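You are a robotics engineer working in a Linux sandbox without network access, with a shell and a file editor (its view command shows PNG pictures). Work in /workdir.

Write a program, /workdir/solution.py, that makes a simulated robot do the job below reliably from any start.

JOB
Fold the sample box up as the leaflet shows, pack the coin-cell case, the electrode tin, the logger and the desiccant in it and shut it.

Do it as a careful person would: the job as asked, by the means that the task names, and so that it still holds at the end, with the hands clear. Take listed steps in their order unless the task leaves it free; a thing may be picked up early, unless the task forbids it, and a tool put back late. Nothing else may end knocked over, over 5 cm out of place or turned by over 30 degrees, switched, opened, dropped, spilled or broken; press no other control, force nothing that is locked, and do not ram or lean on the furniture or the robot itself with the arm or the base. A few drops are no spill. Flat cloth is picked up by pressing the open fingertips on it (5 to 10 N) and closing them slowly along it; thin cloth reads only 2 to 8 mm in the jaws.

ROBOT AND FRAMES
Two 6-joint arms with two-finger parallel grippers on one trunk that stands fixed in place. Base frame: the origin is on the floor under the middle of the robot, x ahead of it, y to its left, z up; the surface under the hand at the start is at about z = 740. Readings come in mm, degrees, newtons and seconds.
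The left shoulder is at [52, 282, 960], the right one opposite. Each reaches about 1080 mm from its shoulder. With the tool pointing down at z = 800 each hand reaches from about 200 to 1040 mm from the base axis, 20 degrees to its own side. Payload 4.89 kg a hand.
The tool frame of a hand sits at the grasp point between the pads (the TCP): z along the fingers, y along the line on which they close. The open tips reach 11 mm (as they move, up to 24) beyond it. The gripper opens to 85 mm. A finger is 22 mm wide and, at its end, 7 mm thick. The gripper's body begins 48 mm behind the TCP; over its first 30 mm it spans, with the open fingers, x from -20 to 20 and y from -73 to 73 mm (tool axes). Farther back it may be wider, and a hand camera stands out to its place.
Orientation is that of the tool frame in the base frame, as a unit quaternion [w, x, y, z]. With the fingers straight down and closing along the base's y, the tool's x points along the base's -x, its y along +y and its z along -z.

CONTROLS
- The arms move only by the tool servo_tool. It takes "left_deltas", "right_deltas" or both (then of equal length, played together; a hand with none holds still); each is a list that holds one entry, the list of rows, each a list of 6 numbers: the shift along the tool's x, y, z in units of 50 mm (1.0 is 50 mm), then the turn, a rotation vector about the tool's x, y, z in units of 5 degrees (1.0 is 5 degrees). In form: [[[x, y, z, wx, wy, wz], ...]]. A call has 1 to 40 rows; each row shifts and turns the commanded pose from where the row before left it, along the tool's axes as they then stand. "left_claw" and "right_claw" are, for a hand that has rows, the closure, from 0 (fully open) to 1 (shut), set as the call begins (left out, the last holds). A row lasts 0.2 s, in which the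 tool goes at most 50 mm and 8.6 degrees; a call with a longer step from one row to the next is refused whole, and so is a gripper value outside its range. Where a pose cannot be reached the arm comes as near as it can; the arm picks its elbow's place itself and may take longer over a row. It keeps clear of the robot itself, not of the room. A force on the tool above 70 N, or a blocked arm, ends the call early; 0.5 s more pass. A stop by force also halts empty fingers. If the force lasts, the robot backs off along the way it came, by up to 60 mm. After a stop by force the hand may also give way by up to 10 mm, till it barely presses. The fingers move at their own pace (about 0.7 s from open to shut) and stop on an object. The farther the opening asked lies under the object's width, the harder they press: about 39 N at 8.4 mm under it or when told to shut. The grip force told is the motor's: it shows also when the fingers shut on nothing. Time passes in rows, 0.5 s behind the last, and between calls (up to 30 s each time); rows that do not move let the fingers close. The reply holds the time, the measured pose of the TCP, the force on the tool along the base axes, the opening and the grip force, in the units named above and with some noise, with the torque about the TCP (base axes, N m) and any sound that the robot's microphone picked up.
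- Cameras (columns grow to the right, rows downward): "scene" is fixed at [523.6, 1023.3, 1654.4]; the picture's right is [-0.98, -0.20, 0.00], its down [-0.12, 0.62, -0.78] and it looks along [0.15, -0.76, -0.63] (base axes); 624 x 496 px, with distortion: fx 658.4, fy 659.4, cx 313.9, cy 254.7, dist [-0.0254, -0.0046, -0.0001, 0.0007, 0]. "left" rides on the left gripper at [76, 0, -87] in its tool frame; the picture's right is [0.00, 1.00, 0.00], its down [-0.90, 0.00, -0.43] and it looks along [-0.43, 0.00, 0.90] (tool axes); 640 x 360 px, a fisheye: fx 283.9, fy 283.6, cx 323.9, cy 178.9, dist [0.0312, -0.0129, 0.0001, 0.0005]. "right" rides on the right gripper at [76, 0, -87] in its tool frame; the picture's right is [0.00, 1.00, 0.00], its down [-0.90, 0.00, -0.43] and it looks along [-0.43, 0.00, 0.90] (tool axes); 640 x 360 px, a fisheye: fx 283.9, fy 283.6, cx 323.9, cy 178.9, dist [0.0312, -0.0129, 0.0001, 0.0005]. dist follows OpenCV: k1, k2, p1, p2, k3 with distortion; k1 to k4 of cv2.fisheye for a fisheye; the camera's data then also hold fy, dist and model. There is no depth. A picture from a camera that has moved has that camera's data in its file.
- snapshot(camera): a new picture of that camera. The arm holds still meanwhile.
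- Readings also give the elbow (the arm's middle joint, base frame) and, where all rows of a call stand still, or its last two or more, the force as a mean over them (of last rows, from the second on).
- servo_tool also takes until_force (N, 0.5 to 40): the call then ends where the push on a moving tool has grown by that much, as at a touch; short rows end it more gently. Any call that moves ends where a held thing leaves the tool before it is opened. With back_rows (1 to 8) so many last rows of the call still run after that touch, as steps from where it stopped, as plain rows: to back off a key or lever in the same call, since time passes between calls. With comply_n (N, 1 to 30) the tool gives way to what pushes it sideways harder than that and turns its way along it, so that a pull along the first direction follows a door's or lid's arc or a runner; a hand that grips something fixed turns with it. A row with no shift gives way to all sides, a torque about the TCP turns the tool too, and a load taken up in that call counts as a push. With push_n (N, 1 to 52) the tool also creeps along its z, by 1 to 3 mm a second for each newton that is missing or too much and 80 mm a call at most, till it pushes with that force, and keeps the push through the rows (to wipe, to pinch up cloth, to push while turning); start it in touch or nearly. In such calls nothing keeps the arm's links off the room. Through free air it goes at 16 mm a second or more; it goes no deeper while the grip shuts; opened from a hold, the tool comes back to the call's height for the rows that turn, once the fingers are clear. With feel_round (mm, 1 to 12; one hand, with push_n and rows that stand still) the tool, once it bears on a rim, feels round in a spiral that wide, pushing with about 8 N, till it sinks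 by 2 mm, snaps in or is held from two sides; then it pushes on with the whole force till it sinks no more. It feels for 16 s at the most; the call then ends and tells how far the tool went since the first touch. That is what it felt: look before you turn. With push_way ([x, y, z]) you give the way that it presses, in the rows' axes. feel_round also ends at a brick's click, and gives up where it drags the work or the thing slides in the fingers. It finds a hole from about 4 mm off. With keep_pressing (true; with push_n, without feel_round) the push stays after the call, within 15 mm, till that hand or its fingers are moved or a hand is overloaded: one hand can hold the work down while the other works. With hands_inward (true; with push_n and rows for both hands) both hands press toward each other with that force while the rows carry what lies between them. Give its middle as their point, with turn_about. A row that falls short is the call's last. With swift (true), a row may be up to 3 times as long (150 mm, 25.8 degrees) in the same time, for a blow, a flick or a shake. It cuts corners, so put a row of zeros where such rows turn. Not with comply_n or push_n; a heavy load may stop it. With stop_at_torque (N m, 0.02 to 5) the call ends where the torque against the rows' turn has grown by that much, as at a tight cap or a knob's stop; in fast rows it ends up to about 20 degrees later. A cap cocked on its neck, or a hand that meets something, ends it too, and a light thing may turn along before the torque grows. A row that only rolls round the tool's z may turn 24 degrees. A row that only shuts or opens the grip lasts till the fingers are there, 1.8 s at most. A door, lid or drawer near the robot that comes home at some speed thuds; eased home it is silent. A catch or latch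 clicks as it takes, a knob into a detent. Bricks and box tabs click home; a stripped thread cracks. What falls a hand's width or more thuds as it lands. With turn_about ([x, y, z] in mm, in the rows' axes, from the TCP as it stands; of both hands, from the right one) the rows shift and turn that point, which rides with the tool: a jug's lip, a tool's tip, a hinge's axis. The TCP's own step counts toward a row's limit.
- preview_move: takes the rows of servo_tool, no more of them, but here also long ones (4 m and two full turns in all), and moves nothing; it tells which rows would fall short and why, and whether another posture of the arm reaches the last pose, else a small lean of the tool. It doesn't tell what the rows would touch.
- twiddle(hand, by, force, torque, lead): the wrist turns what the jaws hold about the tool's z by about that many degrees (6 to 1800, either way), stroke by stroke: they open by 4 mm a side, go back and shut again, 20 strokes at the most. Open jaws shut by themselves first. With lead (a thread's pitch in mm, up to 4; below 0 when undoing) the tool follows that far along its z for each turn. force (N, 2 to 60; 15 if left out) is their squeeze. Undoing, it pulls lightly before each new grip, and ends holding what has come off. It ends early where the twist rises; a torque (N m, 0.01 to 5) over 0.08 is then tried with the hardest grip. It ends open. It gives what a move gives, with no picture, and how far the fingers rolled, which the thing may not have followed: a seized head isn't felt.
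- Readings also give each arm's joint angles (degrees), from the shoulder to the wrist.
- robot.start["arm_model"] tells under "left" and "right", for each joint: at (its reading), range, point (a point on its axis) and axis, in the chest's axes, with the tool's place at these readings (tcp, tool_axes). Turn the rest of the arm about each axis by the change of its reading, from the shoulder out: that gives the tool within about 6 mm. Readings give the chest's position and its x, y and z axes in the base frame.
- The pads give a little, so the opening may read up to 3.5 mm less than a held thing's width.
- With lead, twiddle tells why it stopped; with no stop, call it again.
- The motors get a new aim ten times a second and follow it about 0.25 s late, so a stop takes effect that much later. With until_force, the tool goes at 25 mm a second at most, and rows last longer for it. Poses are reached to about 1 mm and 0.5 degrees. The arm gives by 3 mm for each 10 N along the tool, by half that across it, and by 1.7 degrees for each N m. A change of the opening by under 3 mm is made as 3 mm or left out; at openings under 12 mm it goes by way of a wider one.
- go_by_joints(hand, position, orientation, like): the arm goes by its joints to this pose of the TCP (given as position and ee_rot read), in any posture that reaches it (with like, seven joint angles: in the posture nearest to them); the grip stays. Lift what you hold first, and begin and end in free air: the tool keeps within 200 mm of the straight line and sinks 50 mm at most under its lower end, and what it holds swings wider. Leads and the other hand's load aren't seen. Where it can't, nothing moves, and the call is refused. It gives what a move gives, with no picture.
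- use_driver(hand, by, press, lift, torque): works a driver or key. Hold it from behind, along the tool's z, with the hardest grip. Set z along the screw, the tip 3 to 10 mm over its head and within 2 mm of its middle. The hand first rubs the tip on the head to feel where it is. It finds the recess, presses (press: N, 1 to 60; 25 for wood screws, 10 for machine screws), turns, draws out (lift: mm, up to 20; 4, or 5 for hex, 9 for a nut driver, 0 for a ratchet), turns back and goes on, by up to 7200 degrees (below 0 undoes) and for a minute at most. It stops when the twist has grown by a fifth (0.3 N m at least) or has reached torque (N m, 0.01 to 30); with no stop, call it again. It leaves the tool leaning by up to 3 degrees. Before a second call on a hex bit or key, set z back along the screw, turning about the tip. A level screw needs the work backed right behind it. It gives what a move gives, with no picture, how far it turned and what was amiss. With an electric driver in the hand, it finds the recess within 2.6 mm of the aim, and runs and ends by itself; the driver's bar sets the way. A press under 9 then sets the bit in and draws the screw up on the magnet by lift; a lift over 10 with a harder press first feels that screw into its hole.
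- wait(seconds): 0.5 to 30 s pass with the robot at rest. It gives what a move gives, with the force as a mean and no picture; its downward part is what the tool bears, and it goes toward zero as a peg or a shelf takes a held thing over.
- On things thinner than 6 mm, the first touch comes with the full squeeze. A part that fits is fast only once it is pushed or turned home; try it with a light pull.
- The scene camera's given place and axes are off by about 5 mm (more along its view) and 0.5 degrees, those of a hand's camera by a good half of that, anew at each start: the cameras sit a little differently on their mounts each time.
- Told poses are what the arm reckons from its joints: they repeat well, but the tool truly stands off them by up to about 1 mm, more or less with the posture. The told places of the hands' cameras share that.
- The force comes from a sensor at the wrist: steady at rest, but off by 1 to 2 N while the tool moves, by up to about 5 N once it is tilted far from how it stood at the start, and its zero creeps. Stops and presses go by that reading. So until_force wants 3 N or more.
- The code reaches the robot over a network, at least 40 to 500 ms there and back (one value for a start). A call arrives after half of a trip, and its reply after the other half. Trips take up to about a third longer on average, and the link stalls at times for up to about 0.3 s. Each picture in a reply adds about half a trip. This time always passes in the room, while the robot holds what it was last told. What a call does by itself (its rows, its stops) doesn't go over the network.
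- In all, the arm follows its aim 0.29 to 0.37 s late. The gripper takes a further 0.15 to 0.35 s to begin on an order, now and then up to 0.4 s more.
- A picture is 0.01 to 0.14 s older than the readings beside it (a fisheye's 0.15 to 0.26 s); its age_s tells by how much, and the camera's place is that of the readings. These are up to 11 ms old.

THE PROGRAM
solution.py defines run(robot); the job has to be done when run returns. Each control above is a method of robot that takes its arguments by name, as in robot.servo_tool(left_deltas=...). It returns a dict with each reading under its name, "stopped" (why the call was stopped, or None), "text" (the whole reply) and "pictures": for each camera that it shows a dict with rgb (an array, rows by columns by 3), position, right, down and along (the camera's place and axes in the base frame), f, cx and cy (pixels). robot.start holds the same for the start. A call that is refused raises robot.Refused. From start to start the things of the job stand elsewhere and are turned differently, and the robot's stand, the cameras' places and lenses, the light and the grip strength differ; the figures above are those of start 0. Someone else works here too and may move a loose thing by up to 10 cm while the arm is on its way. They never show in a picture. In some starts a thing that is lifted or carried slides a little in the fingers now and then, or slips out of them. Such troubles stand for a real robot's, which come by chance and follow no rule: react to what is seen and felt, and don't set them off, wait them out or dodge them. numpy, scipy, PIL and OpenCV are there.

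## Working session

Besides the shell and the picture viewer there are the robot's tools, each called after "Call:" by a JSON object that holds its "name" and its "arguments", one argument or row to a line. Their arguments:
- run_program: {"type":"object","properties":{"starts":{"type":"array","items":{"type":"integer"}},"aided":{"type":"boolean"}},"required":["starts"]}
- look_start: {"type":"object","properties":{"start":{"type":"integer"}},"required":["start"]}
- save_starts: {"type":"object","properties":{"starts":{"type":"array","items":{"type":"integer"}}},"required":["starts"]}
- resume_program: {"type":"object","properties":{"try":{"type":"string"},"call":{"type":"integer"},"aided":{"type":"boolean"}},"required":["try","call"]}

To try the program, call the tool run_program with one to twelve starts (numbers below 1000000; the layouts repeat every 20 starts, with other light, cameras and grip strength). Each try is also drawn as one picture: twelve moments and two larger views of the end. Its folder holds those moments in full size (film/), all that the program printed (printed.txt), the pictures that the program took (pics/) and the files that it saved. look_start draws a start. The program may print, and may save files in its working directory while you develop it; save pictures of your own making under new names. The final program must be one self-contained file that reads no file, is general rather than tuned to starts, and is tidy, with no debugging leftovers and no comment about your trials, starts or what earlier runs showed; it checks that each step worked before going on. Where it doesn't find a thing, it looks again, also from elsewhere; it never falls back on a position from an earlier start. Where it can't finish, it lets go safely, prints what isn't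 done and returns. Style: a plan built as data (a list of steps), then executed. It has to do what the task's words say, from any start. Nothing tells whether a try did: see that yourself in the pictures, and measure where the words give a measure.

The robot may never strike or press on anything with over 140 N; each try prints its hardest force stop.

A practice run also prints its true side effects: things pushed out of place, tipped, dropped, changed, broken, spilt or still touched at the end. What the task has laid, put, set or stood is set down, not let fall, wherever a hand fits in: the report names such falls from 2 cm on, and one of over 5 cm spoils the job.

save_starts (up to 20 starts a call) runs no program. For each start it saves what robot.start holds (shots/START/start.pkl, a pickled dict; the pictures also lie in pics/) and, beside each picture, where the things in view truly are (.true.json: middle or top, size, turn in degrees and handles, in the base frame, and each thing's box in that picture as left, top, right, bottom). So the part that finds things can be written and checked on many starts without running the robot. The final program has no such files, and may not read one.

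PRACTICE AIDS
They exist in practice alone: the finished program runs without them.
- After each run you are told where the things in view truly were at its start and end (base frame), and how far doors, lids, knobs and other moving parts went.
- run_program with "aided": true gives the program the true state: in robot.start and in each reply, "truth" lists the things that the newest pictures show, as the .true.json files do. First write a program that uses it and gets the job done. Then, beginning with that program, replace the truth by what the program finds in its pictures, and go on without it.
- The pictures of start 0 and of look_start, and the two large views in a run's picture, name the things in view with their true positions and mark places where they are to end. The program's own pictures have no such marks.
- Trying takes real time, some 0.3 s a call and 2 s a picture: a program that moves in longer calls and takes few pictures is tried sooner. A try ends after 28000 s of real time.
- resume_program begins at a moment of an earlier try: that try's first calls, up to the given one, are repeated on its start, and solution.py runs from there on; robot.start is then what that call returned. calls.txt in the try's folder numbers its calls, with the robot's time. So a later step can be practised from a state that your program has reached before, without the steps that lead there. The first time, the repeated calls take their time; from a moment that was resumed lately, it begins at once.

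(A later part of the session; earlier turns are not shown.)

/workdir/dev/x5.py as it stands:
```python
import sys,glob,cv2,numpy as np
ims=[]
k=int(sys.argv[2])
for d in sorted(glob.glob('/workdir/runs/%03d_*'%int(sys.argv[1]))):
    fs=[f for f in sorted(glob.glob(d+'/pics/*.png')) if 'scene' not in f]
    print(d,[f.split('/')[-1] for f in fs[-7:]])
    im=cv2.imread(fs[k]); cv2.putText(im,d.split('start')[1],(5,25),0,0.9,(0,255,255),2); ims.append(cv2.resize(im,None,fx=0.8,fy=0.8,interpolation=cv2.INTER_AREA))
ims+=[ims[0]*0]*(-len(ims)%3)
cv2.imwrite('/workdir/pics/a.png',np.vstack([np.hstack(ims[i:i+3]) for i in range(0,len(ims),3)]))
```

Call:
{"name": "run_program", "arguments": {
  "starts": [31420,58282,77104,90246,123408,204851,377013,512635,740017,998839]
}}

```text
start 31420: the program ran to its end; ended at 687 s after 331 calls; force stops 0; side effects: none; picture: runs/062_start31420/film.png
truly, at the start (base frame, mm): sample box middle [658.0, 31.0, 741.0], turned 172.0 degrees; coin-cell case middle [860.0, -405.0, 748.0], turned -54.0 degrees; sample box inside top [657.0, 29.0, 743.0], turned 172.0 degrees; electrode tin middle [744.0, -360.0, 749.0], turned 150.0 degrees; logger middle [619.0, 370.0, 748.0], turned 14.0 degrees; desiccant middle [927.0, 316.0, 748.0], turned -140.0 degrees; sample box right lid wing middle [528.0, -181.0, 741.0], turned to 0.0 degrees (shut 90.0, open 0.0); sample box lid middle [627.0, -191.0, 741.0], turned to 0.0 degrees (shut 90.0, open 0.0); sample box right back ear middle [534.0, -67.0, 741.0], turned to 0.0 degrees (shut 90.0, open 0.0); sample box lid flap middle [612.0, -295.0, 741.0], turned to 0.0 degrees (shut 90.0, open 0.0); sample box inner wall middle [681.0, 201.0, 741.0],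 turned to -0.0 degrees (shut 90.0, open 0.0); sample box back wall middle [642.0, -83.0, 741.0], turned to -0.0 degrees (shut 90.0, open 0.0); sample box wall top middle [678.0, 173.0, 741.0], turned to -0.0 degrees (shut 90.0, open 0.0); sample box front wall middle [674.0, 145.0, 741.0], turned to -0.0 degrees (shut 90.0, open 0.0); sample box right front ear middle [565.0, 160.0, 741.0], turned to -0.0 degrees (shut 90.0, open 0.0); sample box left lid wing middle [725.0, -208.0, 741.0], turned to 0.0 degrees (shut 90.0, open 0.0)
truly, at the end (base frame, mm): sample box middle [700.0, 53.0, 741.0], turned -179.0 degrees; sample box wall top middle [698.0, 139.0, 793.0], turned to 85.1 degrees (shut 90.0, open 0.0); sample box lid flap middle [698.0, 130.0, 775.0], turned to 88.2 degrees (shut 90.0, open 0.0); sample box front wall middle [698.0, 142.0, 767.0], turned to 89.5 degrees (shut 90.0, open 0.0); sample box inner wall middle [698.0, 135.0, 768.0], turned to 94.0 degrees (shut 90.0, open 0.0); sample box lid middle [700.0, 45.0, 794.0], turned to 91.2 degrees (shut 90.0, open 0.0); sample box back wall middle [701.0, -38.0, 767.0], turned to 87.4 degrees (shut 90.0, open 0.0); sample box right lid wing middle [620.0, 48.0, 775.0], turned to 90.7 degrees (shut 90.0, open 0.0); sample box right side middle [615.0, 51.0, 767.0], turned to 89.9 degrees (shut 90.0, open 0.0); sample box left side middle [784.0, 54.0, 767.0], turned to 89.9 degrees (shut 90.0, open 0.0); leaflet middle [1025.0, -41.0, 873.0], turned -105.0 degrees
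truly, parts that move: sample box right lid wing turns from 90 (shut) to 0 (open) degrees: 0 at the start, 0 to 157.2 on the way, 90.7 at the end; sample box lid turns from 90 (shut) to 0 (open) degrees: 0 at the start, -0.5 to 91.3 on the way, 91.2 at the end; sample box right back ear turns from 90 (shut) to 0 (open) degrees: 0 at the start, -64.1 to 155.9 on the way, 89.4 at the end; sample box lid flap turns from 90 (shut) to 0 (open) degrees: 0 at the start, 0 to 106.5 on the way, 88.2 at the end; sample box inner wall turns from 90 (shut) to 0 (open) degrees: -0 at the start, -0 to 108.7 on the way, 94 at the end; sample box back wall turns from 90 (shut) to 0 (open) degrees: -0 at the start, -0.1 to 90.5 on the way, 87.4 at the end; sample box wall top turns from 90 (shut) to 0 (open) degrees: -0 at the start, -0 to 98.2 on the way, 85.1 at the end; sample box front wall turns from 90 (shut) to 0 (open) degrees: -0 at the start, -0 to 90.5 on the way, 89.5 at the end
The box is packed and shut.

start 58282: the program ran to its end; ended at 582 s after 316 calls; force stops 0; side effects: none; picture: runs/062_start58282/film.png
truly, at the start (base frame, mm): sample box middle [685.0, 108.0, 741.0], turned -25.0 degrees; coin-cell case middle [772.0, -305.0, 748.0], turned 34.0 degrees; sample box inside top [685.0, 110.0, 743.0], turned -25.0 degrees; electrode tin middle [544.0, -214.0, 749.0], turned 123.0 degrees; logger middle [576.0, 376.0, 748.0], turned 26.0 degrees; desiccant middle [536.0, 483.0, 748.0], turned -28.0 degrees; sample box left lid wing middle [692.0, 357.0, 741.0], turned to 0.0 degrees (shut 90.0, open 0.0); sample box lid middle [781.0, 311.0, 741.0], turned to 0.0 degrees (shut 90.0, open 0.0); sample box lid flap middle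 [825.0, 406.0, 741.0], turned to 0.0 degrees (shut 90.0, open 0.0); sample box left back ear middle [635.0, 259.0, 741.0], turned to 0.0 degrees (shut 90.0, open 0.0); sample box back wall middle [734.0, 212.0, 741.0], turned to -0.0 degrees (shut 90.0, open 0.0); sample box right front ear middle [735.0, -42.0, 741.0], turned to -0.0 degrees (shut 90.0, open 0.0); sample box right lid wing middle [872.0, 272.0, 741.0], turned to 0.0 degrees (shut 90.0, open 0.0); sample box inner wall middle [611.0, -47.0, 741.0], turned to -0.0 degrees (shut 90.0, open 0.0); sample box wall top middle [623.0, -21.0, 741.0], turned to -0.0 degrees (shut 90.0, open 0.0); sample box front wall middle [636.0, 5.0, 741.0], turned to -0.0 degrees (shut 90.0, open 0.0)
truly, at the end (base frame, mm): sample box middle [681.0, -43.0, 741.0], turned -7.0 degrees; sample box wall top middle [670.0, -128.0, 793.0], turned to 86.6 degrees (shut 90.0, open 0.0); sample box lid flap middle [671.0, -120.0, 774.0], turned to 87.8 degrees (shut 90.0, open 0.0); sample box front wall middle [669.0, -131.0, 767.0], turned to 89.4 degrees (shut 90.0, open 0.0); sample box inner wall middle [670.0, -124.0, 768.0], turned to 92.6 degrees (shut 90.0, open 0.0); sample box left front ear middle [615.0, -121.0, 767.0], turned to 89.6 degrees (shut 90.0, open 0.0); sample box lid middle [682.0, -36.0, 794.0], turned to 91.7 degrees (shut 90.0, open 0.0); sample box back wall middle [692.0, 47.0, 767.0], turned to 87.5 degrees (shut 90.0, open 0.0); sample box left back ear middle [636.0, 50.0, 767.0], turned to 89.4 degrees (shut 90.0, open 0.0); sample box left lid wing middle [603.0, -29.0, 774.0], turned to 91.0 degrees (shut 90.0, open 0.0); sample box right side middle [764.0, -53.0, 767.0], turned to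 89.8 degrees (shut 90.0, open 0.0); sample box left side middle [597.0, -32.0, 767.0], turned to 89.3 degrees (shut 90.0, open 0.0); leaflet middle [984.0, 59.0, 873.0], turned -99.0 degrees
truly, parts that move: sample box left lid wing turns from 90 (shut) to 0 (open) degrees: 0 at the start, 0 to 157.9 on the way, 91 at the end; sample box lid turns from 90 (shut) to 0 (open) degrees: 0 at the start, -2.6 to 91.8 on the way, 91.7 at the end; sample box lid flap turns from 90 (shut) to 0 (open) degrees: 0 at the start, 0 to 105.9 on the way, 87.8 at the end; sample box left back ear turns from 90 (shut) to 0 (open) degrees: 0 at the start, -27.9 to 153.4 on the way, 89.4 at the end; sample box back wall turns from 90 (shut) to 0 (open) degrees: -0 at the start, -0.1 to 90.5 on the way, 87.5 at the end; sample box right front ear turns from 90 (shut) to 0 (open) degrees: -0 at the start, -55 to 154.1 on the way, 89.6 at the end; sample box right lid wing turns from 90 (shut) to 0 (open) degrees: 0 at the start, 0 to 165.5 on the way, 95.1 at the end; sample box inner wall turns from 90 (shut) to 0 (open) degrees: -0 at the start, -0 to 109.9 on the way, 92.6 at the end
pack the logger: the logger is not in the fingers
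The box is packed and shut.

start 77104: the program ran to its end; ended at 591 s after 304 calls; force stops 0; side effects: none; picture: runs/062_start77104/film.png
truly, at the start (base frame, mm): sample box middle [641.0, -40.0, 741.0], turned 9.0 degrees; coin-cell case middle [770.0, -436.0, 748.0], turned 49.0 degrees; sample box inside top [640.0, -39.0, 743.0], turned 9.0 degrees; electrode tin middle [626.0, -336.0, 749.0], turned -100.0 degrees; logger middle [909.0, 291.0, 748.0], turned -4.0 degrees; desiccant middle [749.0, 381.0, 748.0], turned 81.0 degrees; sample box left lid wing middle [508.0, 170.0, 741.0], turned to 0.0 degrees (shut 90.0, open 0.0); sample box lid middle [607.0, 181.0, 741.0], turned to 0.0 degrees (shut 90.0, open 0.0); sample box left back ear middle [515.0, 56.0, 741.0], turned to 0.0 degrees (shut 90.0, open 0.0); sample box back wall middle [623.0, 73.0, 741.0], turned to -0.0 degrees (shut 90.0, open 0.0); sample box inner wall middle [667.0, -210.0, 741.0], turned to -0.0 degrees (shut 90.0, open 0.0); sample box lid flap middle [591.0, 285.0, 741.0], turned to 0.0 degrees (shut 90.0, open 0.0); sample box wall top middle [662.0, -182.0, 741.0], turned to -0.0 degrees (shut 90.0, open 0.0); sample box right lid wing middle [704.0, 200.0, 741.0], turned to 0.0 degrees (shut 90.0, open 0.0); sample box front wall middle [658.0, -154.0, 741.0], turned to -0.0 degrees (shut 90.0, open 0.0); sample box right back ear middle [732.0, 89.0, 741.0], turned to 0.0 degrees (shut 90.0, open 0.0)
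truly, at the end (base frame, mm): sample box middle [686.0, -57.0, 741.0], turned -5.0 degrees; sample box wall top middle [678.0, -142.0, 793.0], turned to 84.8 degrees (shut 90.0, open 0.0); sample box lid flap middle [678.0, -134.0, 774.0], turned to 87.9 degrees (shut 90.0, open 0.0); sample box front wall middle [677.0, -146.0, 767.0], turned to 89.5 degrees (shut 90.0, open 0.0); sample box inner wall middle [678.0, -138.0, 768.0], turned to 94.4 degrees (shut 90.0, open 0.0); sample box lid middle [686.0, -49.0, 794.0], turned to 91.6 degrees (shut 90.0, open 0.0); sample box back wall middle [694.0, 33.0, 767.0], turned to 87.5 degrees (shut 90.0, open 0.0); sample box left back ear middle [639.0, 34.0, 767.0], turned to 89.4 degrees (shut 90.0, open 0.0); sample box left lid wing middle [607.0, -46.0, 774.0], turned to 90.8 degrees (shut 90.0, open 0.0); sample box left side middle [602.0, -49.0, 767.0], turned to 89.8 degrees (shut 90.0, open 0.0); sample box right side middle [769.0, -65.0, 767.0], turned to 89.9 degrees (shut 90.0, open 0.0); leaflet middle [1029.0, 37.0, 873.0], turned -94.0 degrees
truly, parts that move: sample box left lid wing turns from 90 (shut) to 0 (open) degrees: 0 at the start, 0 to 157.6 on the way, 90.8 at the end; sample box lid turns from 90 (shut) to 0 (open) degrees: 0 at the start, -0.5 to 91.6 on the way, 91.6 at the end; sample box left back ear turns from 90 (shut) to 0 (open) degrees: 0 at the start, -47.7 to 160.6 on the way, 89.4 at the end; sample box back wall turns from 90 (shut) to 0 (open) degrees: -0 at the start, -0.1 to 90.5 on the way, 87.5 at the end; sample box inner wall turns from 90 (shut) to 0 (open) degrees: -0 at the start, -0 to 109.8 on the way, 94.4 at the end; sample box lid flap turns from 90 (shut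) to 0 (open) degrees: 0 at the start, 0 to 107 on the way, 87.9 at the end; sample box wall top turns from 90 (shut) to 0 (open) degrees: -0 at the start, -0 to 98.2 on the way, 84.8 at the end; sample box right lid wing turns from 90 (shut) to 0 (open) degrees: 0 at the start, 0 to 164.6 on the way, 94.7 at the end
The box is packed and shut.

start 90246: the program ran to its end; ended at 697 s after 348 calls; force stops 0; side effects: none; picture: runs/062_start90246/film.png
truly, at the start (base frame, mm): sample box middle [786.0, -39.0, 741.0], turned 179.0 degrees; coin-cell case middle [819.0, -487.0, 748.0], turned 124.0 degrees; sample box inside top [786.0, -41.0, 743.0], turned 179.0 degrees; electrode tin middle [672.0, -436.0, 749.0], turned 119.0 degrees; logger middle [763.0, 380.0, 748.0], turned -83.0 degrees; desiccant middle [800.0, 241.0, 748.0], turned -123.0 degrees; sample box right lid wing middle [682.0, -265.0, 741.0], turned to 0.0 degrees (shut 90.0, open 0.0); sample box right front ear middle [678.0, 78.0, 741.0], turned to -0.0 degrees (shut 90.0, open 0.0); sample box lid flap middle [780.0, -368.0, 741.0], turned to 0.0 degrees (shut 90.0, open 0.0); sample box lid middle [782.0, -263.0, 741.0], turned to 0.0 degrees (shut 90.0, open 0.0); sample box right back ear middle [674.0, -151.0, 741.0], turned to 0.0 degrees (shut 90.0, open 0.0); sample box right side middle [676.0, -37.0, 741.0], turned to 0.0 degrees (shut 90.0, open 0.0); sample box inner wall middle [789.0, 133.0, 741.0], turned to 0.0 degrees (shut 90.0, open 0.0); sample box wall top middle [788.0, 104.0, 741.0], turned to -0.0 degrees (shut 90.0, open 0.0); sample box front wall middle [788.0, 76.0, 741.0], turned to -0.0 degrees (shut 90.0, open 0.0); sample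 box back wall middle [784.0, -154.0, 741.0], turned to -0.0 degrees (shut 90.0, open 0.0)
truly, at the end (base frame, mm): sample box middle [719.0, 12.0, 741.0], turned -178.0 degrees; sample box wall top middle [716.0, 98.0, 793.0], turned to 87.3 degrees (shut 90.0, open 0.0); sample box lid flap middle [716.0, 90.0, 774.0], turned to 87.8 degrees (shut 90.0, open 0.0); sample box front wall middle [716.0, 102.0, 767.0], turned to 89.4 degrees (shut 90.0, open 0.0); sample box lid middle [719.0, 5.0, 794.0], turned to 91.8 degrees (shut 90.0, open 0.0); sample box back wall middle [721.0, -78.0, 767.0], turned to 87.5 degrees (shut 90.0, open 0.0); sample box right back ear middle [665.0, -75.0, 767.0], turned to 89.5 degrees (shut 90.0, open 0.0); sample box right lid wing middle [640.0, 6.0, 774.0], turned to 92.9 degrees (shut 90.0, open 0.0); sample box right side middle [634.0, 10.0, 767.0], turned to 89.2 degrees (shut 90.0, open 0.0); sample box left side middle [803.0, 14.0, 767.0], turned to 89.9 degrees (shut 90.0, open 0.0); leaflet middle [1132.0, -127.0, 873.0], turned -90.0 degrees
truly, parts that move: sample box right lid wing turns from 90 (shut) to 0 (open) degrees: 0 at the start, 0 to 161.4 on the way, 92.9 at the end; sample box right front ear turns from 90 (shut) to 0 (open) degrees: -0 at the start, -45.9 to 152.8 on the way, 89.6 at the end; sample box lid flap turns from 90 (shut) to 0 (open) degrees: 0 at the start, 0 to 115.1 on the way, 87.8 at the end; sample box lid turns from 90 (shut) to 0 (open) degrees: 0 at the start, -0.6 to 91.8 on the way, 91.8 at the end; sample box right back ear turns from 90 (shut) to 0 (open) degrees: 0 at the start, -45.8 to 153.9 on the way, 89.5 at the end; sample box right side turns from 90 (shut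) to 0 (open) degrees: 0 at the start, 0 to 151.3 on the way, 89.2 at the end; sample box inner wall turns from 90 (shut) to 0 (open) degrees: 0 at the start, 0 to 102.4 on the way, 91.9 at the end; sample box wall top turns from 90 (shut) to 0 (open) degrees: -0 at the start, -0 to 98.2 on the way, 87.3 at the end
roll the inner wall over: the inner wall didn't come flat against the front wall
The box is packed and shut.

start 123408: the program ran to its end; ended at 607 s after 321 calls; force stops 0; side effects: none; picture: runs/062_start123408/film.png
truly, at the start (base frame, mm): sample box middle [560.0, -34.0, 741.0], turned -29.0 degrees; coin-cell case middle [703.0, -384.0, 748.0], turned -143.0 degrees; sample box inside top [561.0, -32.0, 743.0], turned -29.0 degrees; electrode tin middle [581.0, -486.0, 749.0], turned -119.0 degrees; logger middle [560.0, 383.0, 748.0], turned 29.0 degrees; desiccant middle [504.0, 288.0, 748.0], turned 63.0 degrees; sample box left lid wing middle [584.0, 213.0, 741.0], turned to 0.0 degrees (shut 90.0, open 0.0); sample box lid flap middle [720.0, 254.0, 741.0], turned to 0.0 degrees (shut 90.0, open 0.0); sample box lid middle [669.0, 162.0, 741.0], turned to 0.0 degrees (shut 90.0, open 0.0); sample box right front ear middle [600.0, -188.0, 741.0], turned to -0.0 degrees (shut 90.0, open 0.0); sample box right lid wing middle [758.0, 117.0, 741.0], turned to 0.0 degrees (shut 90.0, open 0.0); sample box left back ear middle [520.0, 119.0, 741.0], turned to 0.0 degrees (shut 90.0, open 0.0); sample box back wall middle [616.0, 66.0, 741.0], turned to -0.0 degrees (shut 90.0, open 0.0); sample box inner wall middle [477.0, -184.0, 741.0], turned to 0.0 degrees (shut 90.0, open 0.0); sample box wall top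 middle [490.0, -160.0, 741.0], turned to -0.0 degrees (shut 90.0, open 0.0); sample box front wall middle [504.0, -134.0, 741.0], turned to -0.0 degrees (shut 90.0, open 0.0)
truly, at the end (base frame, mm): sample box middle [560.0, -111.0, 741.0], turned -7.0 degrees; sample box wall top middle [550.0, -196.0, 793.0], turned to 90.0 degrees (shut 90.0, open 0.0); sample box lid flap middle [551.0, -188.0, 773.0], turned to 87.7 degrees (shut 90.0, open 0.0); sample box front wall middle [550.0, -199.0, 767.0], turned to 89.4 degrees (shut 90.0, open 0.0); sample box inner wall middle [551.0, -192.0, 767.0], turned to 89.2 degrees (shut 90.0, open 0.0); sample box left front ear middle [496.0, -190.0, 767.0], turned to 89.6 degrees (shut 90.0, open 0.0); sample box lid middle [561.0, -104.0, 793.0], turned to 91.9 degrees (shut 90.0, open 0.0); sample box back wall middle [571.0, -21.0, 767.0], turned to 87.5 degrees (shut 90.0, open 0.0); sample box left back ear middle [515.0, -19.0, 767.0], turned to 89.4 degrees (shut 90.0, open 0.0); sample box left lid wing middle [483.0, -98.0, 774.0], turned to 94.6 degrees (shut 90.0, open 0.0); sample box right side middle [644.0, -121.0, 767.0], turned to 89.5 degrees (shut 90.0, open 0.0); sample box left side middle [477.0, -101.0, 767.0], turned to 89.6 degrees (shut 90.0, open 0.0); leaflet middle [894.0, 25.0, 873.0], turned -99.0 degrees
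truly, parts that move: sample box left lid wing turns from 90 (shut) to 0 (open) degrees: 0 at the start, 0 to 164.3 on the way, 94.6 at the end; sample box lid flap turns from 90 (shut) to 0 (open) degrees: 0 at the start, 0 to 106.8 on the way, 87.7 at the end; sample box lid turns from 90 (shut) to 0 (open) degrees: 0 at the start, -0.6 to 91.9 on the way, 91.9 at the end; sample box right front ear turns from 90 (shut) to 0 (open) degrees: -0 at the start, -67.7 to 154.6 on the way, 89.6 at the end; sample box right lid wing turns from 90 (shut) to 0 (open) degrees: 0 at the start, 0 to 165 on the way, 95.1 at the end; sample box left back ear turns from 90 (shut) to 0 (open) degrees: 0 at the start, -68.1 to 156.5 on the way, 89.4 at the end; sample box back wall turns from 90 (shut) to 0 (open) degrees: -0 at the start, -0.1 to 90.5 on the way, 87.5 at the end; sample box inner wall turns from 90 (shut) to 0 (open) degrees: 0 at the start, 0 to 109.9 on the way, 89.2 at the end
roll the inner wall over: the inner wall didn't come flat against the front wall
The box is packed and shut.

start 204851: the program ran to its end; ended at 777 s after 385 calls; force stops 0; side effects: none; picture: runs/062_start204851/film.png
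truly, at the start (base frame, mm): sample box middle [655.0, 29.0, 741.0], turned 30.0 degrees; coin-cell case middle [852.0, -208.0, 748.0], turned 99.0 degrees; sample box inside top [654.0, 31.0, 743.0], turned 30.0 degrees; electrode tin middle [718.0, -229.0, 749.0], turned -131.0 degrees; logger middle [786.0, 530.0, 748.0], turned -12.0 degrees; desiccant middle [815.0, 343.0, 748.0], turned 111.0 degrees; sample box lid flap middle [493.0, 316.0, 741.0], turned to 0.0 degrees (shut 90.0, open 0.0); sample box right lid wing middle [629.0, 276.0, 741.0], turned to 0.0 degrees (shut 90.0, open 0.0); sample box lid middle [544.0, 224.0, 741.0], turned to 0.0 degrees (shut 90.0, open 0.0); sample box left front ear middle [616.0, -125.0, 741.0], turned to -0.0 degrees (shut 90.0, open 0.0); sample box right back ear middle [694.0, 183.0, 741.0], turned to 0.0 degrees (shut 90.0, open 0.0); sample box left lid wing middle [456.0, 178.0, 741.0], turned to 0.0 degrees (shut 90.0, open 0.0); sample box inner wall middle [740.0, -120.0, 741.0], turned to -0.0 degrees (shut 90.0, open 0.0); sample box back wall middle [598.0, 129.0, 741.0], turned to -0.0 degrees (shut 90.0, open 0.0); sample box wall top middle [726.0, -96.0, 741.0], turned to -0.0 degrees (shut 90.0, open 0.0); sample box front wall middle [712.0, -71.0, 741.0], turned to -0.0 degrees (shut 90.0, open 0.0)
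truly, at the end (base frame, mm): sample box middle [693.0, -31.0, 741.0], turned -3.0 degrees; sample box wall top middle [689.0, -117.0, 793.0], turned to 87.1 degrees (shut 90.0, open 0.0); sample box lid flap middle [689.0, -109.0, 774.0], turned to 88.0 degrees (shut 90.0, open 0.0); sample box front wall middle [689.0, -120.0, 767.0], turned to 89.4 degrees (shut 90.0, open 0.0); sample box lid middle [693.0, -24.0, 794.0], turned to 91.5 degrees (shut 90.0, open 0.0); sample box back wall middle [697.0, 59.0, 767.0], turned to 87.5 degrees (shut 90.0, open 0.0); sample box left back ear middle [641.0, 57.0, 767.0], turned to 89.4 degrees (shut 90.0, open 0.0); sample box left lid wing middle [616.0, -24.0, 774.0], turned to 98.3 degrees (shut 90.0, open 0.0); sample box left side middle [608.0, -27.0, 767.0], turned to 89.4 degrees (shut 90.0, open 0.0); sample box right side middle [776.0, -35.0, 767.0], turned to 90.1 degrees (shut 90.0, open 0.0); leaflet middle [1042.0, 12.0, 873.0], turned -93.0 degrees
truly, parts that move: sample box lid flap turns from 90 (shut) to 0 (open) degrees: 0 at the start, 0 to 106.4 on the way, 88 at the end; sample box right lid wing turns from 90 (shut) to 0 (open) degrees: 0 at the start, 0 to 166.5 on the way, 96.3 at the end; sample box lid turns from 90 (shut) to 0 (open) degrees: 0 at the start, -0.6 to 91.6 on the way, 91.5 at the end; sample box left front ear turns from 90 (shut) to 0 (open) degrees: -0 at the start, -47.4 to 152.3 on the way, 89.6 at the end; sample box right back ear turns from 90 (shut) to 0 (open) degrees: 0 at the start, -68 to 156.1 on the way, 89.5 at the end; sample box left lid wing turns from 90 (shut) to 0 (open) degrees: 0 at the start, 0 to 167 on the way, 98.3 at the end; sample box inner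 wall turns from 90 (shut) to 0 (open) degrees: -0 at the start, -0 to 108.8 on the way, 92 at the end; sample box back wall turns from 90 (shut) to 0 (open) degrees: -0 at the start, -0.1 to 90.5 on the way, 87.5 at the end
fold up the other side: the electrode tin is not in the fingers
pack the desiccant: stopped in row 6 (left hand): the held thing left the tool; the commanded pose is now the measured one
The box is packed and shut.

start 377013: the program ran to its end; ended at 628 s after 344 calls; force stops 0; side effects: none; picture: runs/062_start377013/film.png
truly, at the start (base frame, mm): sample box middle [644.0, 6.0, 741.0], turned 22.0 degrees; coin-cell case middle [662.0, -271.0, 748.0], turned -76.0 degrees; sample box inside top [643.0, 8.0, 743.0], turned 22.0 degrees; electrode tin middle [585.0, -242.0, 749.0], turned -93.0 degrees; logger middle [642.0, 444.0, 748.0], turned 94.0 degrees; desiccant middle [738.0, 236.0, 748.0], turned 44.0 degrees; sample box lid flap middle [520.0, 311.0, 741.0], turned to 0.0 degrees (shut 90.0, open 0.0); sample box lid middle [559.0, 214.0, 741.0], turned to 0.0 degrees (shut 90.0, open 0.0); sample box right lid wing middle [650.0, 254.0, 741.0], turned to 0.0 degrees (shut 90.0, open 0.0); sample box left lid wing middle [466.0, 180.0, 741.0], turned to 0.0 degrees (shut 90.0, open 0.0); sample box back wall middle [601.0, 112.0, 741.0], turned to -0.0 degrees (shut 90.0, open 0.0); sample box right back ear middle [702.0, 153.0, 741.0], turned to 0.0 degrees (shut 90.0, open 0.0); sample box inner wall middle [708.0, -154.0, 741.0], turned to -0.0 degrees (shut 90.0, open 0.0); sample box left back ear middle [499.0, 71.0, 741.0], turned to 0.0 degrees (shut 90.0, open 0.0); sample box left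 front ear middle [585.0, -142.0, 741.0], turned to -0.0 degrees (shut 90.0, open 0.0); sample box wall top middle [698.0, -127.0, 741.0], turned to -0.0 degrees (shut 90.0, open 0.0)
truly, at the end (base frame, mm): sample box middle [558.0, -30.0, 741.0], turned 1.0 degrees; sample box wall top middle [560.0, -116.0, 793.0], turned to 88.3 degrees (shut 90.0, open 0.0); sample box lid flap middle [559.0, -107.0, 773.0], turned to 87.6 degrees (shut 90.0, open 0.0); sample box front wall middle [560.0, -119.0, 767.0], turned to 89.4 degrees (shut 90.0, open 0.0); sample box lid middle [558.0, -23.0, 793.0], turned to 92.0 degrees (shut 90.0, open 0.0); sample box back wall middle [556.0, 60.0, 767.0], turned to 87.5 degrees (shut 90.0, open 0.0); sample box left lid wing middle [479.0, -28.0, 773.0], turned to 92.6 degrees (shut 90.0, open 0.0); sample box left side middle [474.0, -31.0, 767.0], turned to 89.8 degrees (shut 90.0, open 0.0); sample box right side middle [642.0, -28.0, 767.0], turned to 89.8 degrees (shut 90.0, open 0.0); leaflet middle [910.0, -29.0, 873.0], turned -90.0 degrees
truly, parts that move: sample box lid flap turns from 90 (shut) to 0 (open) degrees: 0 at the start, 0 to 108.9 on the way, 87.6 at the end; sample box lid turns from 90 (shut) to 0 (open) degrees: 0 at the start, -0.4 to 92.1 on the way, 92 at the end; sample box right lid wing turns from 90 (shut) to 0 (open) degrees: 0 at the start, 0 to 165.4 on the way, 95.3 at the end; sample box left lid wing turns from 90 (shut) to 0 (open) degrees: 0 at the start, 0 to 161 on the way, 92.6 at the end; sample box back wall turns from 90 (shut) to 0 (open) degrees: -0 at the start, -0.2 to 90.5 on the way, 87.5 at the end; sample box right back ear turns from 90 (shut) to 0 (open) degrees: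 0 at the start, -68.1 to 155.4 on the way, 89.5 at the end; sample box inner wall turns from 90 (shut) to 0 (open) degrees: -0 at the start, -0 to 111.2 on the way, 90.9 at the end; sample box left back ear turns from 90 (shut) to 0 (open) degrees: 0 at the start, -67.5 to 156 on the way, 89.5 at the end
fold up the other side: the electrode tin is not in the fingers
The box is packed and shut.

start 512635: the program ran to its end; ended at 739 s after 333 calls; force stops 1, the hardest at 70 N; side effects: none; picture: runs/062_start512635/film.png
truly, at the start (base frame, mm): sample box middle [595.0, 40.0, 741.0], turned -27.0 degrees; coin-cell case middle [706.0, -322.0, 748.0], turned -58.0 degrees; sample box inside top [596.0, 42.0, 743.0], turned -27.0 degrees; electrode tin middle [554.0, -348.0, 749.0], turned 120.0 degrees; logger middle [515.0, 314.0, 748.0], turned 74.0 degrees; desiccant middle [701.0, 422.0, 748.0], turned -130.0 degrees; sample box left back ear middle [550.0, 192.0, 741.0], turned to 0.0 degrees (shut 90.0, open 0.0); sample box left lid wing middle [610.0, 288.0, 741.0], turned to 0.0 degrees (shut 90.0, open 0.0); sample box left side middle [497.0, 90.0, 741.0], turned to 0.0 degrees (shut 90.0, open 0.0); sample box back wall middle [647.0, 142.0, 741.0], turned to -0.0 degrees (shut 90.0, open 0.0); sample box lid middle [697.0, 240.0, 741.0], turned to 0.0 degrees (shut 90.0, open 0.0); sample box right front ear middle [640.0, -112.0, 741.0], turned to -0.0 degrees (shut 90.0, open 0.0); sample box left front ear middle [445.0, -12.0, 741.0], turned to -0.0 degrees (shut 90.0, open 0.0); sample box inner wall middle [517.0, -113.0, 741.0], turned to 0.0 degrees (shut 90.0, open 0.0); sample box lid flap middle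 [745.0, 333.0, 741.0], turned to 0.0 degrees (shut 90.0, open 0.0); sample box right back ear middle [745.0, 92.0, 741.0], turned to 0.0 degrees (shut 90.0, open 0.0)
truly, at the end (base frame, mm): sample box middle [607.0, -72.0, 741.0], turned -8.0 degrees; sample box wall top middle [595.0, -157.0, 793.0], turned to 88.1 degrees (shut 90.0, open 0.0); sample box lid flap middle [596.0, -148.0, 773.0], turned to 87.7 degrees (shut 90.0, open 0.0); sample box front wall middle [594.0, -160.0, 767.0], turned to 89.4 degrees (shut 90.0, open 0.0); sample box lid middle [608.0, -64.0, 793.0], turned to 91.9 degrees (shut 90.0, open 0.0); sample box back wall middle [620.0, 18.0, 767.0], turned to 87.5 degrees (shut 90.0, open 0.0); sample box left back ear middle [565.0, 22.0, 767.0], turned to 89.4 degrees (shut 90.0, open 0.0); sample box left lid wing middle [530.0, -56.0, 773.0], turned to 92.1 degrees (shut 90.0, open 0.0); sample box right side middle [690.0, -84.0, 767.0], turned to 89.8 degrees (shut 90.0, open 0.0); sample box left side middle [524.0, -59.0, 767.0], turned to 89.5 degrees (shut 90.0, open 0.0); leaflet middle [943.0, -33.0, 873.0], turned -110.0 degrees
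truly, parts that move: sample box left back ear turns from 90 (shut) to 0 (open) degrees: 0 at the start, -59.1 to 155.2 on the way, 89.4 at the end; sample box left lid wing turns from 90 (shut) to 0 (open) degrees: 0 at the start, 0 to 159.5 on the way, 92.1 at the end; sample box left side turns from 90 (shut) to 0 (open) degrees: 0 at the start, 0 to 155 on the way, 89.5 at the end; sample box back wall turns from 90 (shut) to 0 (open) degrees: -0 at the start, -0.1 to 90.5 on the way, 87.5 at the end; sample box lid turns from 90 (shut) to 0 (open) degrees: 0 at the start, -0.4 to 92 on the way, 91.9 at the end; sample box right front ear turns from 90 (shut) to 0 (open) degrees: -0 at the start, -66.2 to 156.4 on the way, 89.6 at the end; sample box left front ear turns from 90 (shut) to 0 (open) degrees: -0 at the start, -59.2 to 153.5 on the way, 89.6 at the end; sample box inner wall turns from 90 (shut) to 0 (open) degrees: 0 at the start, 0 to 110.3 on the way, 91.1 at the end
fold up the other side: stopped in row 7 (right hand): the force on the tool passed its limit at 70 N (the readings are from after the stop); the commanded pose is now the measured one
roll the inner wall over: the inner wall didn't come flat against the front wall
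The box is packed and shut.

start 740017: the program ran to its end; ended at 656 s after 349 calls; force stops 0; side effects: none; picture: runs/062_start740017/film.png
truly, at the start (base frame, mm): sample box middle [553.0, 49.0, 741.0], turned 30.0 degrees; coin-cell case middle [494.0, -249.0, 748.0], turned 140.0 degrees; sample box inside top [552.0, 51.0, 743.0], turned 30.0 degrees; electrode tin middle [624.0, -412.0, 749.0], turned -26.0 degrees; logger middle [433.0, 512.0, 748.0], turned -150.0 degrees; desiccant middle [579.0, 372.0, 748.0], turned -59.0 degrees; sample box inner wall middle [640.0, -99.0, 741.0], turned to -0.0 degrees (shut 90.0, open 0.0); sample box right back ear middle [590.0, 203.0, 741.0], turned to 0.0 degrees (shut 90.0, open 0.0); sample box wall top middle [625.0, -75.0, 741.0], turned to -0.0 degrees (shut 90.0, open 0.0); sample box right lid wing middle [524.0, 296.0, 741.0], turned to 0.0 degrees (shut 90.0, open 0.0); sample box front wall middle [611.0, -50.0, 741.0], turned to -0.0 degrees (shut 90.0, open 0.0); sample box right side middle [648.0, 105.0, 741.0], turned to -0.0 degrees (shut 90.0, open 0.0); leaflet middle [902.0, 91.0, 873.0], turned -76.0 degrees; sample box left front ear middle [516.0, -105.0, 741.0], turned to -0.0 degrees (shut 90.0, open 0.0); sample box right front ear middle [706.0, 5.0, 741.0], turned to -0.0 degrees (shut 90.0, open 0.0); sample box back wall middle [495.0, 149.0, 741.0], turned to -0.0 degrees (shut 90.0, open 0.0)
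truly, at the end (base frame, mm): sample box middle [550.0, -48.0, 741.0], turned 1.0 degrees; sample box wall top middle [552.0, -134.0, 793.0], turned to 89.0 degrees (shut 90.0, open 0.0); sample box lid flap middle [552.0, -126.0, 773.0], turned to 87.7 degrees (shut 90.0, open 0.0); sample box front wall middle [552.0, -137.0, 767.0], turned to 89.4 degrees (shut 90.0, open 0.0); sample box lid middle [550.0, -41.0, 793.0], turned to 91.9 degrees (shut 90.0, open 0.0); sample box back wall middle [548.0, 42.0, 767.0], turned to 87.5 degrees (shut 90.0, open 0.0); sample box left back ear middle [493.0, 37.0, 767.0], turned to 89.5 degrees (shut 90.0, open 0.0); sample box left lid wing middle [472.0, -46.0, 773.0], turned to 94.0 degrees (shut 90.0, open 0.0); sample box left side middle [466.0, -50.0, 767.0], turned to 89.9 degrees (shut 90.0, open 0.0); sample box right side middle [634.0, -46.0, 767.0], turned to 89.9 degrees (shut 90.0, open 0.0); leaflet middle [902.0, 91.0, 873.0], turned -76.0 degrees
truly, parts that move: sample box inner wall turns from 90 (shut) to 0 (open) degrees: -0 at the start, -0 to 109.1 on the way, 90.2 at the end; sample box right back ear turns from 90 (shut) to 0 (open) degrees: 0 at the start, -68.5 to 154.6 on the way, 89.5 at the end; sample box wall top turns from 90 (shut) to 0 (open) degrees: -0 at the start, -0 to 98.1 on the way, 89 at the end; sample box right lid wing turns from 90 (shut) to 0 (open) degrees: 0 at the start, 0 to 165.9 on the way, 95.6 at the end; sample box front wall turns from 90 (shut) to 0 (open) degrees: -0 at the start, -0 to 90.5 on the way, 89.4 at the end; sample box right side turns from 90 (shut) to 0 (open) degrees: -0 at the start, -0 to 157.9 on the way, 89.9 at the end; sample box left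 front ear turns from 90 (shut) to 0 (open) degrees: -0 at the start, -62.8 to 153.8 on the way, 89.6 at the end; sample box right front ear turns from 90 (shut) to 0 (open) degrees: -0 at the start, -68.5 to 154.5 on the way, 89.6 at the end
The box is packed and shut.

start 998839: the program ran to its end; ended at 691 s after 359 calls; force stops 0; side effects: none; picture: runs/062_start998839/film.png
truly, at the start (base frame, mm): sample box middle [800.0, 36.0, 741.0], turned -12.0 degrees; coin-cell case middle [735.0, -304.0, 748.0], turned -158.0 degrees; sample box inside top [801.0, 38.0, 743.0], turned -12.0 degrees; electrode tin middle [818.0, -411.0, 749.0], turned -40.0 degrees; logger middle [877.0, 435.0, 748.0], turned 88.0 degrees; desiccant middle [701.0, 395.0, 748.0], turned -140.0 degrees; sample box left lid wing middle [750.0, 280.0, 741.0], turned to 0.0 degrees (shut 90.0, open 0.0); sample box lid middle [847.0, 256.0, 741.0], turned to 0.0 degrees (shut 90.0, open 0.0); sample box lid flap middle [869.0, 358.0, 741.0], turned to 0.0 degrees (shut 90.0, open 0.0); sample box left back ear middle [717.0, 171.0, 741.0], turned to 0.0 degrees (shut 90.0, open 0.0); sample box inner wall middle [764.0, -132.0, 741.0], turned to -0.0 degrees (shut 90.0, open 0.0); sample box back wall middle [824.0, 149.0, 741.0], turned to -0.0 degrees (shut 90.0, open 0.0); sample box left front ear middle [669.0, -53.0, 741.0], turned to -0.0 degrees (shut 90.0, open 0.0); sample box wall top middle [770.0, -104.0, 741.0], turned to -0.0 degrees (shut 90.0, open 0.0); sample box right lid wing middle [945.0, 238.0, 741.0], turned to 0.0 degrees (shut 90.0, open 0.0); sample box front wall middle [776.0, -76.0, 741.0], turned to -0.0 degrees (shut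 90.0, open 0.0)
truly, at the end (base frame, mm): sample box middle [733.0, -35.0, 741.0], turned -1.0 degrees; sample box wall top middle [732.0, -121.0, 793.0], turned to 87.0 degrees (shut 90.0, open 0.0); sample box lid flap middle [732.0, -113.0, 774.0], turned to 87.9 degrees (shut 90.0, open 0.0); sample box front wall middle [732.0, -125.0, 767.0], turned to 89.4 degrees (shut 90.0, open 0.0); sample box inner wall middle [732.0, -117.0, 768.0], turned to 92.2 degrees (shut 90.0, open 0.0); sample box left front ear middle [677.0, -120.0, 767.0], turned to 89.6 degrees (shut 90.0, open 0.0); sample box lid middle [733.0, -28.0, 794.0], turned to 91.7 degrees (shut 90.0, open 0.0); sample box back wall middle [734.0, 55.0, 767.0], turned to 87.5 degrees (shut 90.0, open 0.0); sample box left back ear middle [679.0, 52.0, 767.0], turned to 89.4 degrees (shut 90.0, open 0.0); sample box left lid wing middle [655.0, -31.0, 774.0], turned to 93.1 degrees (shut 90.0, open 0.0); sample box left side middle [649.0, -34.0, 767.0], turned to 89.2 degrees (shut 90.0, open 0.0); sample box right lid wing middle [811.0, -33.0, 774.0], turned to 94.5 degrees (shut 90.0, open 0.0); sample box right side middle [817.0, -36.0, 767.0], turned to 89.2 degrees (shut 90.0, open 0.0); leaflet middle [1061.0, 19.0, 873.0], turned -103.0 degrees
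truly, parts that move: sample box left lid wing turns from 90 (shut) to 0 (open) degrees: 0 at the start, 0 to 161.7 on the way, 93.1 at the end; sample box lid turns from 90 (shut) to 0 (open) degrees: 0 at the start, -0.6 to 91.8 on the way, 91.7 at the end; sample box lid flap turns from 90 (shut) to 0 (open) degrees: 0 at the start, 0 to 104.6 on the way, 87.9 at the end; sample box left back ear turns from 90 (shut) to 0 (open) degrees: 0 at the start, -45.9 to 152.1 on the way, 89.4 at the end; sample box inner wall turns from 90 (shut) to 0 (open) degrees: -0 at the start, -0 to 109.4 on the way, 92.2 at the end; sample box back wall turns from 90 (shut) to 0 (open) degrees: -0 at the start, -0.1 to 90.5 on the way, 87.5 at the end; sample box left front ear turns from 90 (shut) to 0 (open) degrees: -0 at the start, -46 to 153.4 on the way, 89.6 at the end; sample box wall top turns from 90 (shut) to 0 (open) degrees: -0 at the start, -0 to 98.2 on the way, 87 at the end
roll the inner wall over: the inner wall didn't come flat against the front wall
The box is packed and shut.
```

```bash
cd /workdir; python3 dev/x5.py 62 -4 >/dev/null; cp pics/a.png pics/b.png; python3 dev/x5.py 62 -1 > /dev/null; python3 - <<'E'
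import cv2
a=cv2.imread('/workdir/pics/a.png'); cv2.imwrite('/workdir/pics/a.png',cv2.resize(a,None,fx=0.7,fy=0.7,interpolation=cv2.INTER_AREA))
E
cmp solution.py runs/062_start998839/solution.py && cmp solution.py final.py && echo "solution.py is the tested one"
cat runs/054_*/printed.txt runs/058_*/printed.txt runs/062_*/printed.txt | sed -E 's/^[^:]*: //; s/stopped in row [0-9]+ \((left|right) hand\): //; s/;.*//; s/ \(the readings.*//' | sort | uniq -c
```

```text
solution.py is the tested one
     30 The box is packed and shut.
      1 the desiccant is not in the fingers
      3 the electrode tin is not in the fingers
      1 the fingers met something beside the coin-cell case
      3 the force on the tool passed its limit at 70 N
      6 the held thing left the tool
      5 the inner wall didn't come flat against the front wall
      1 the logger is not in the fingers
```

View /workdir/pics/b.png

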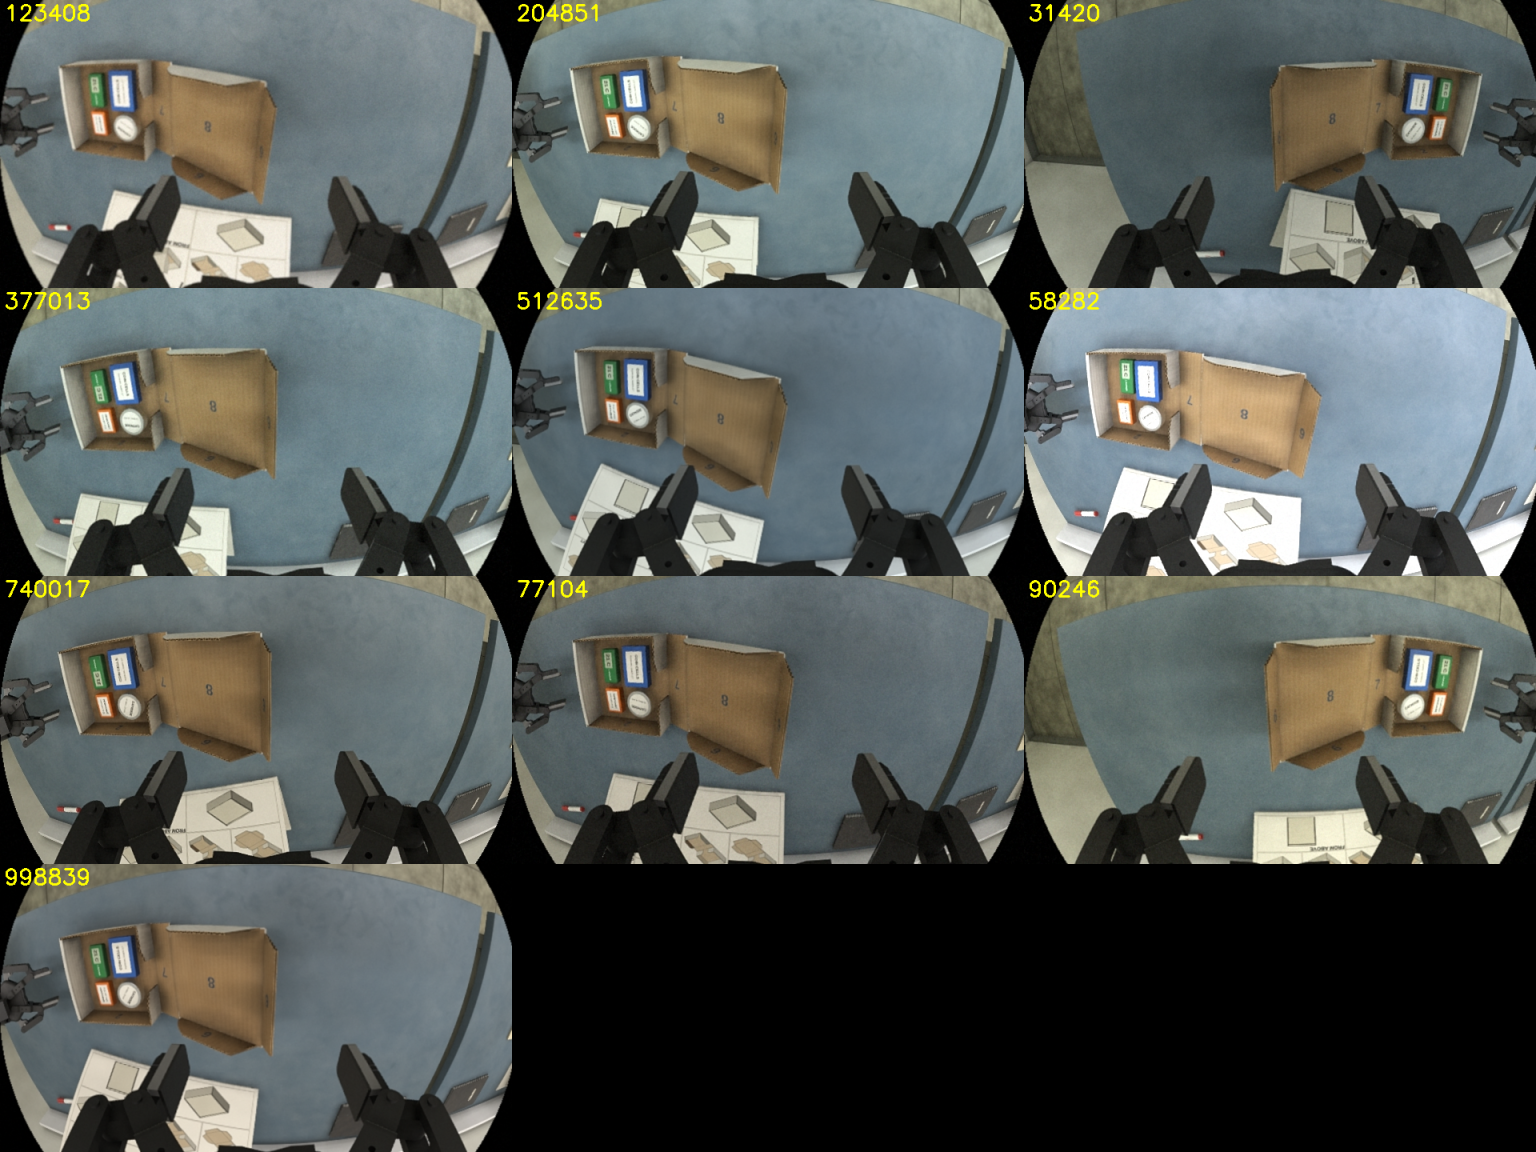

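View /workdir/pics/a.png

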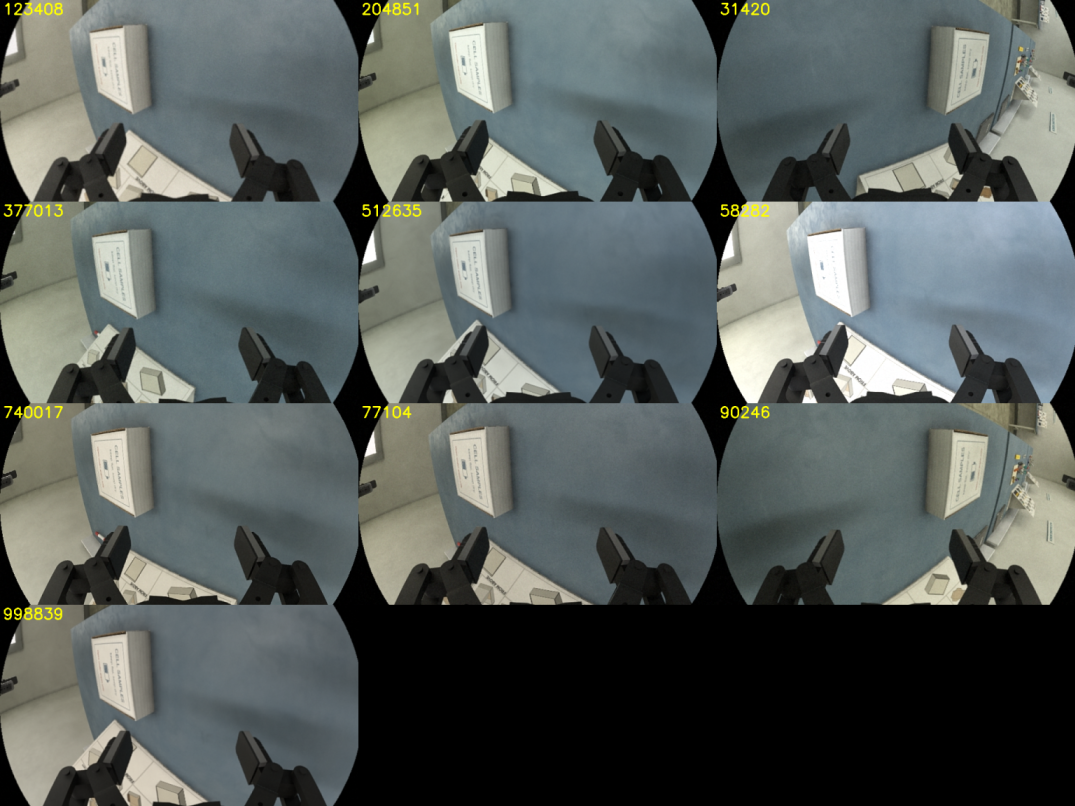

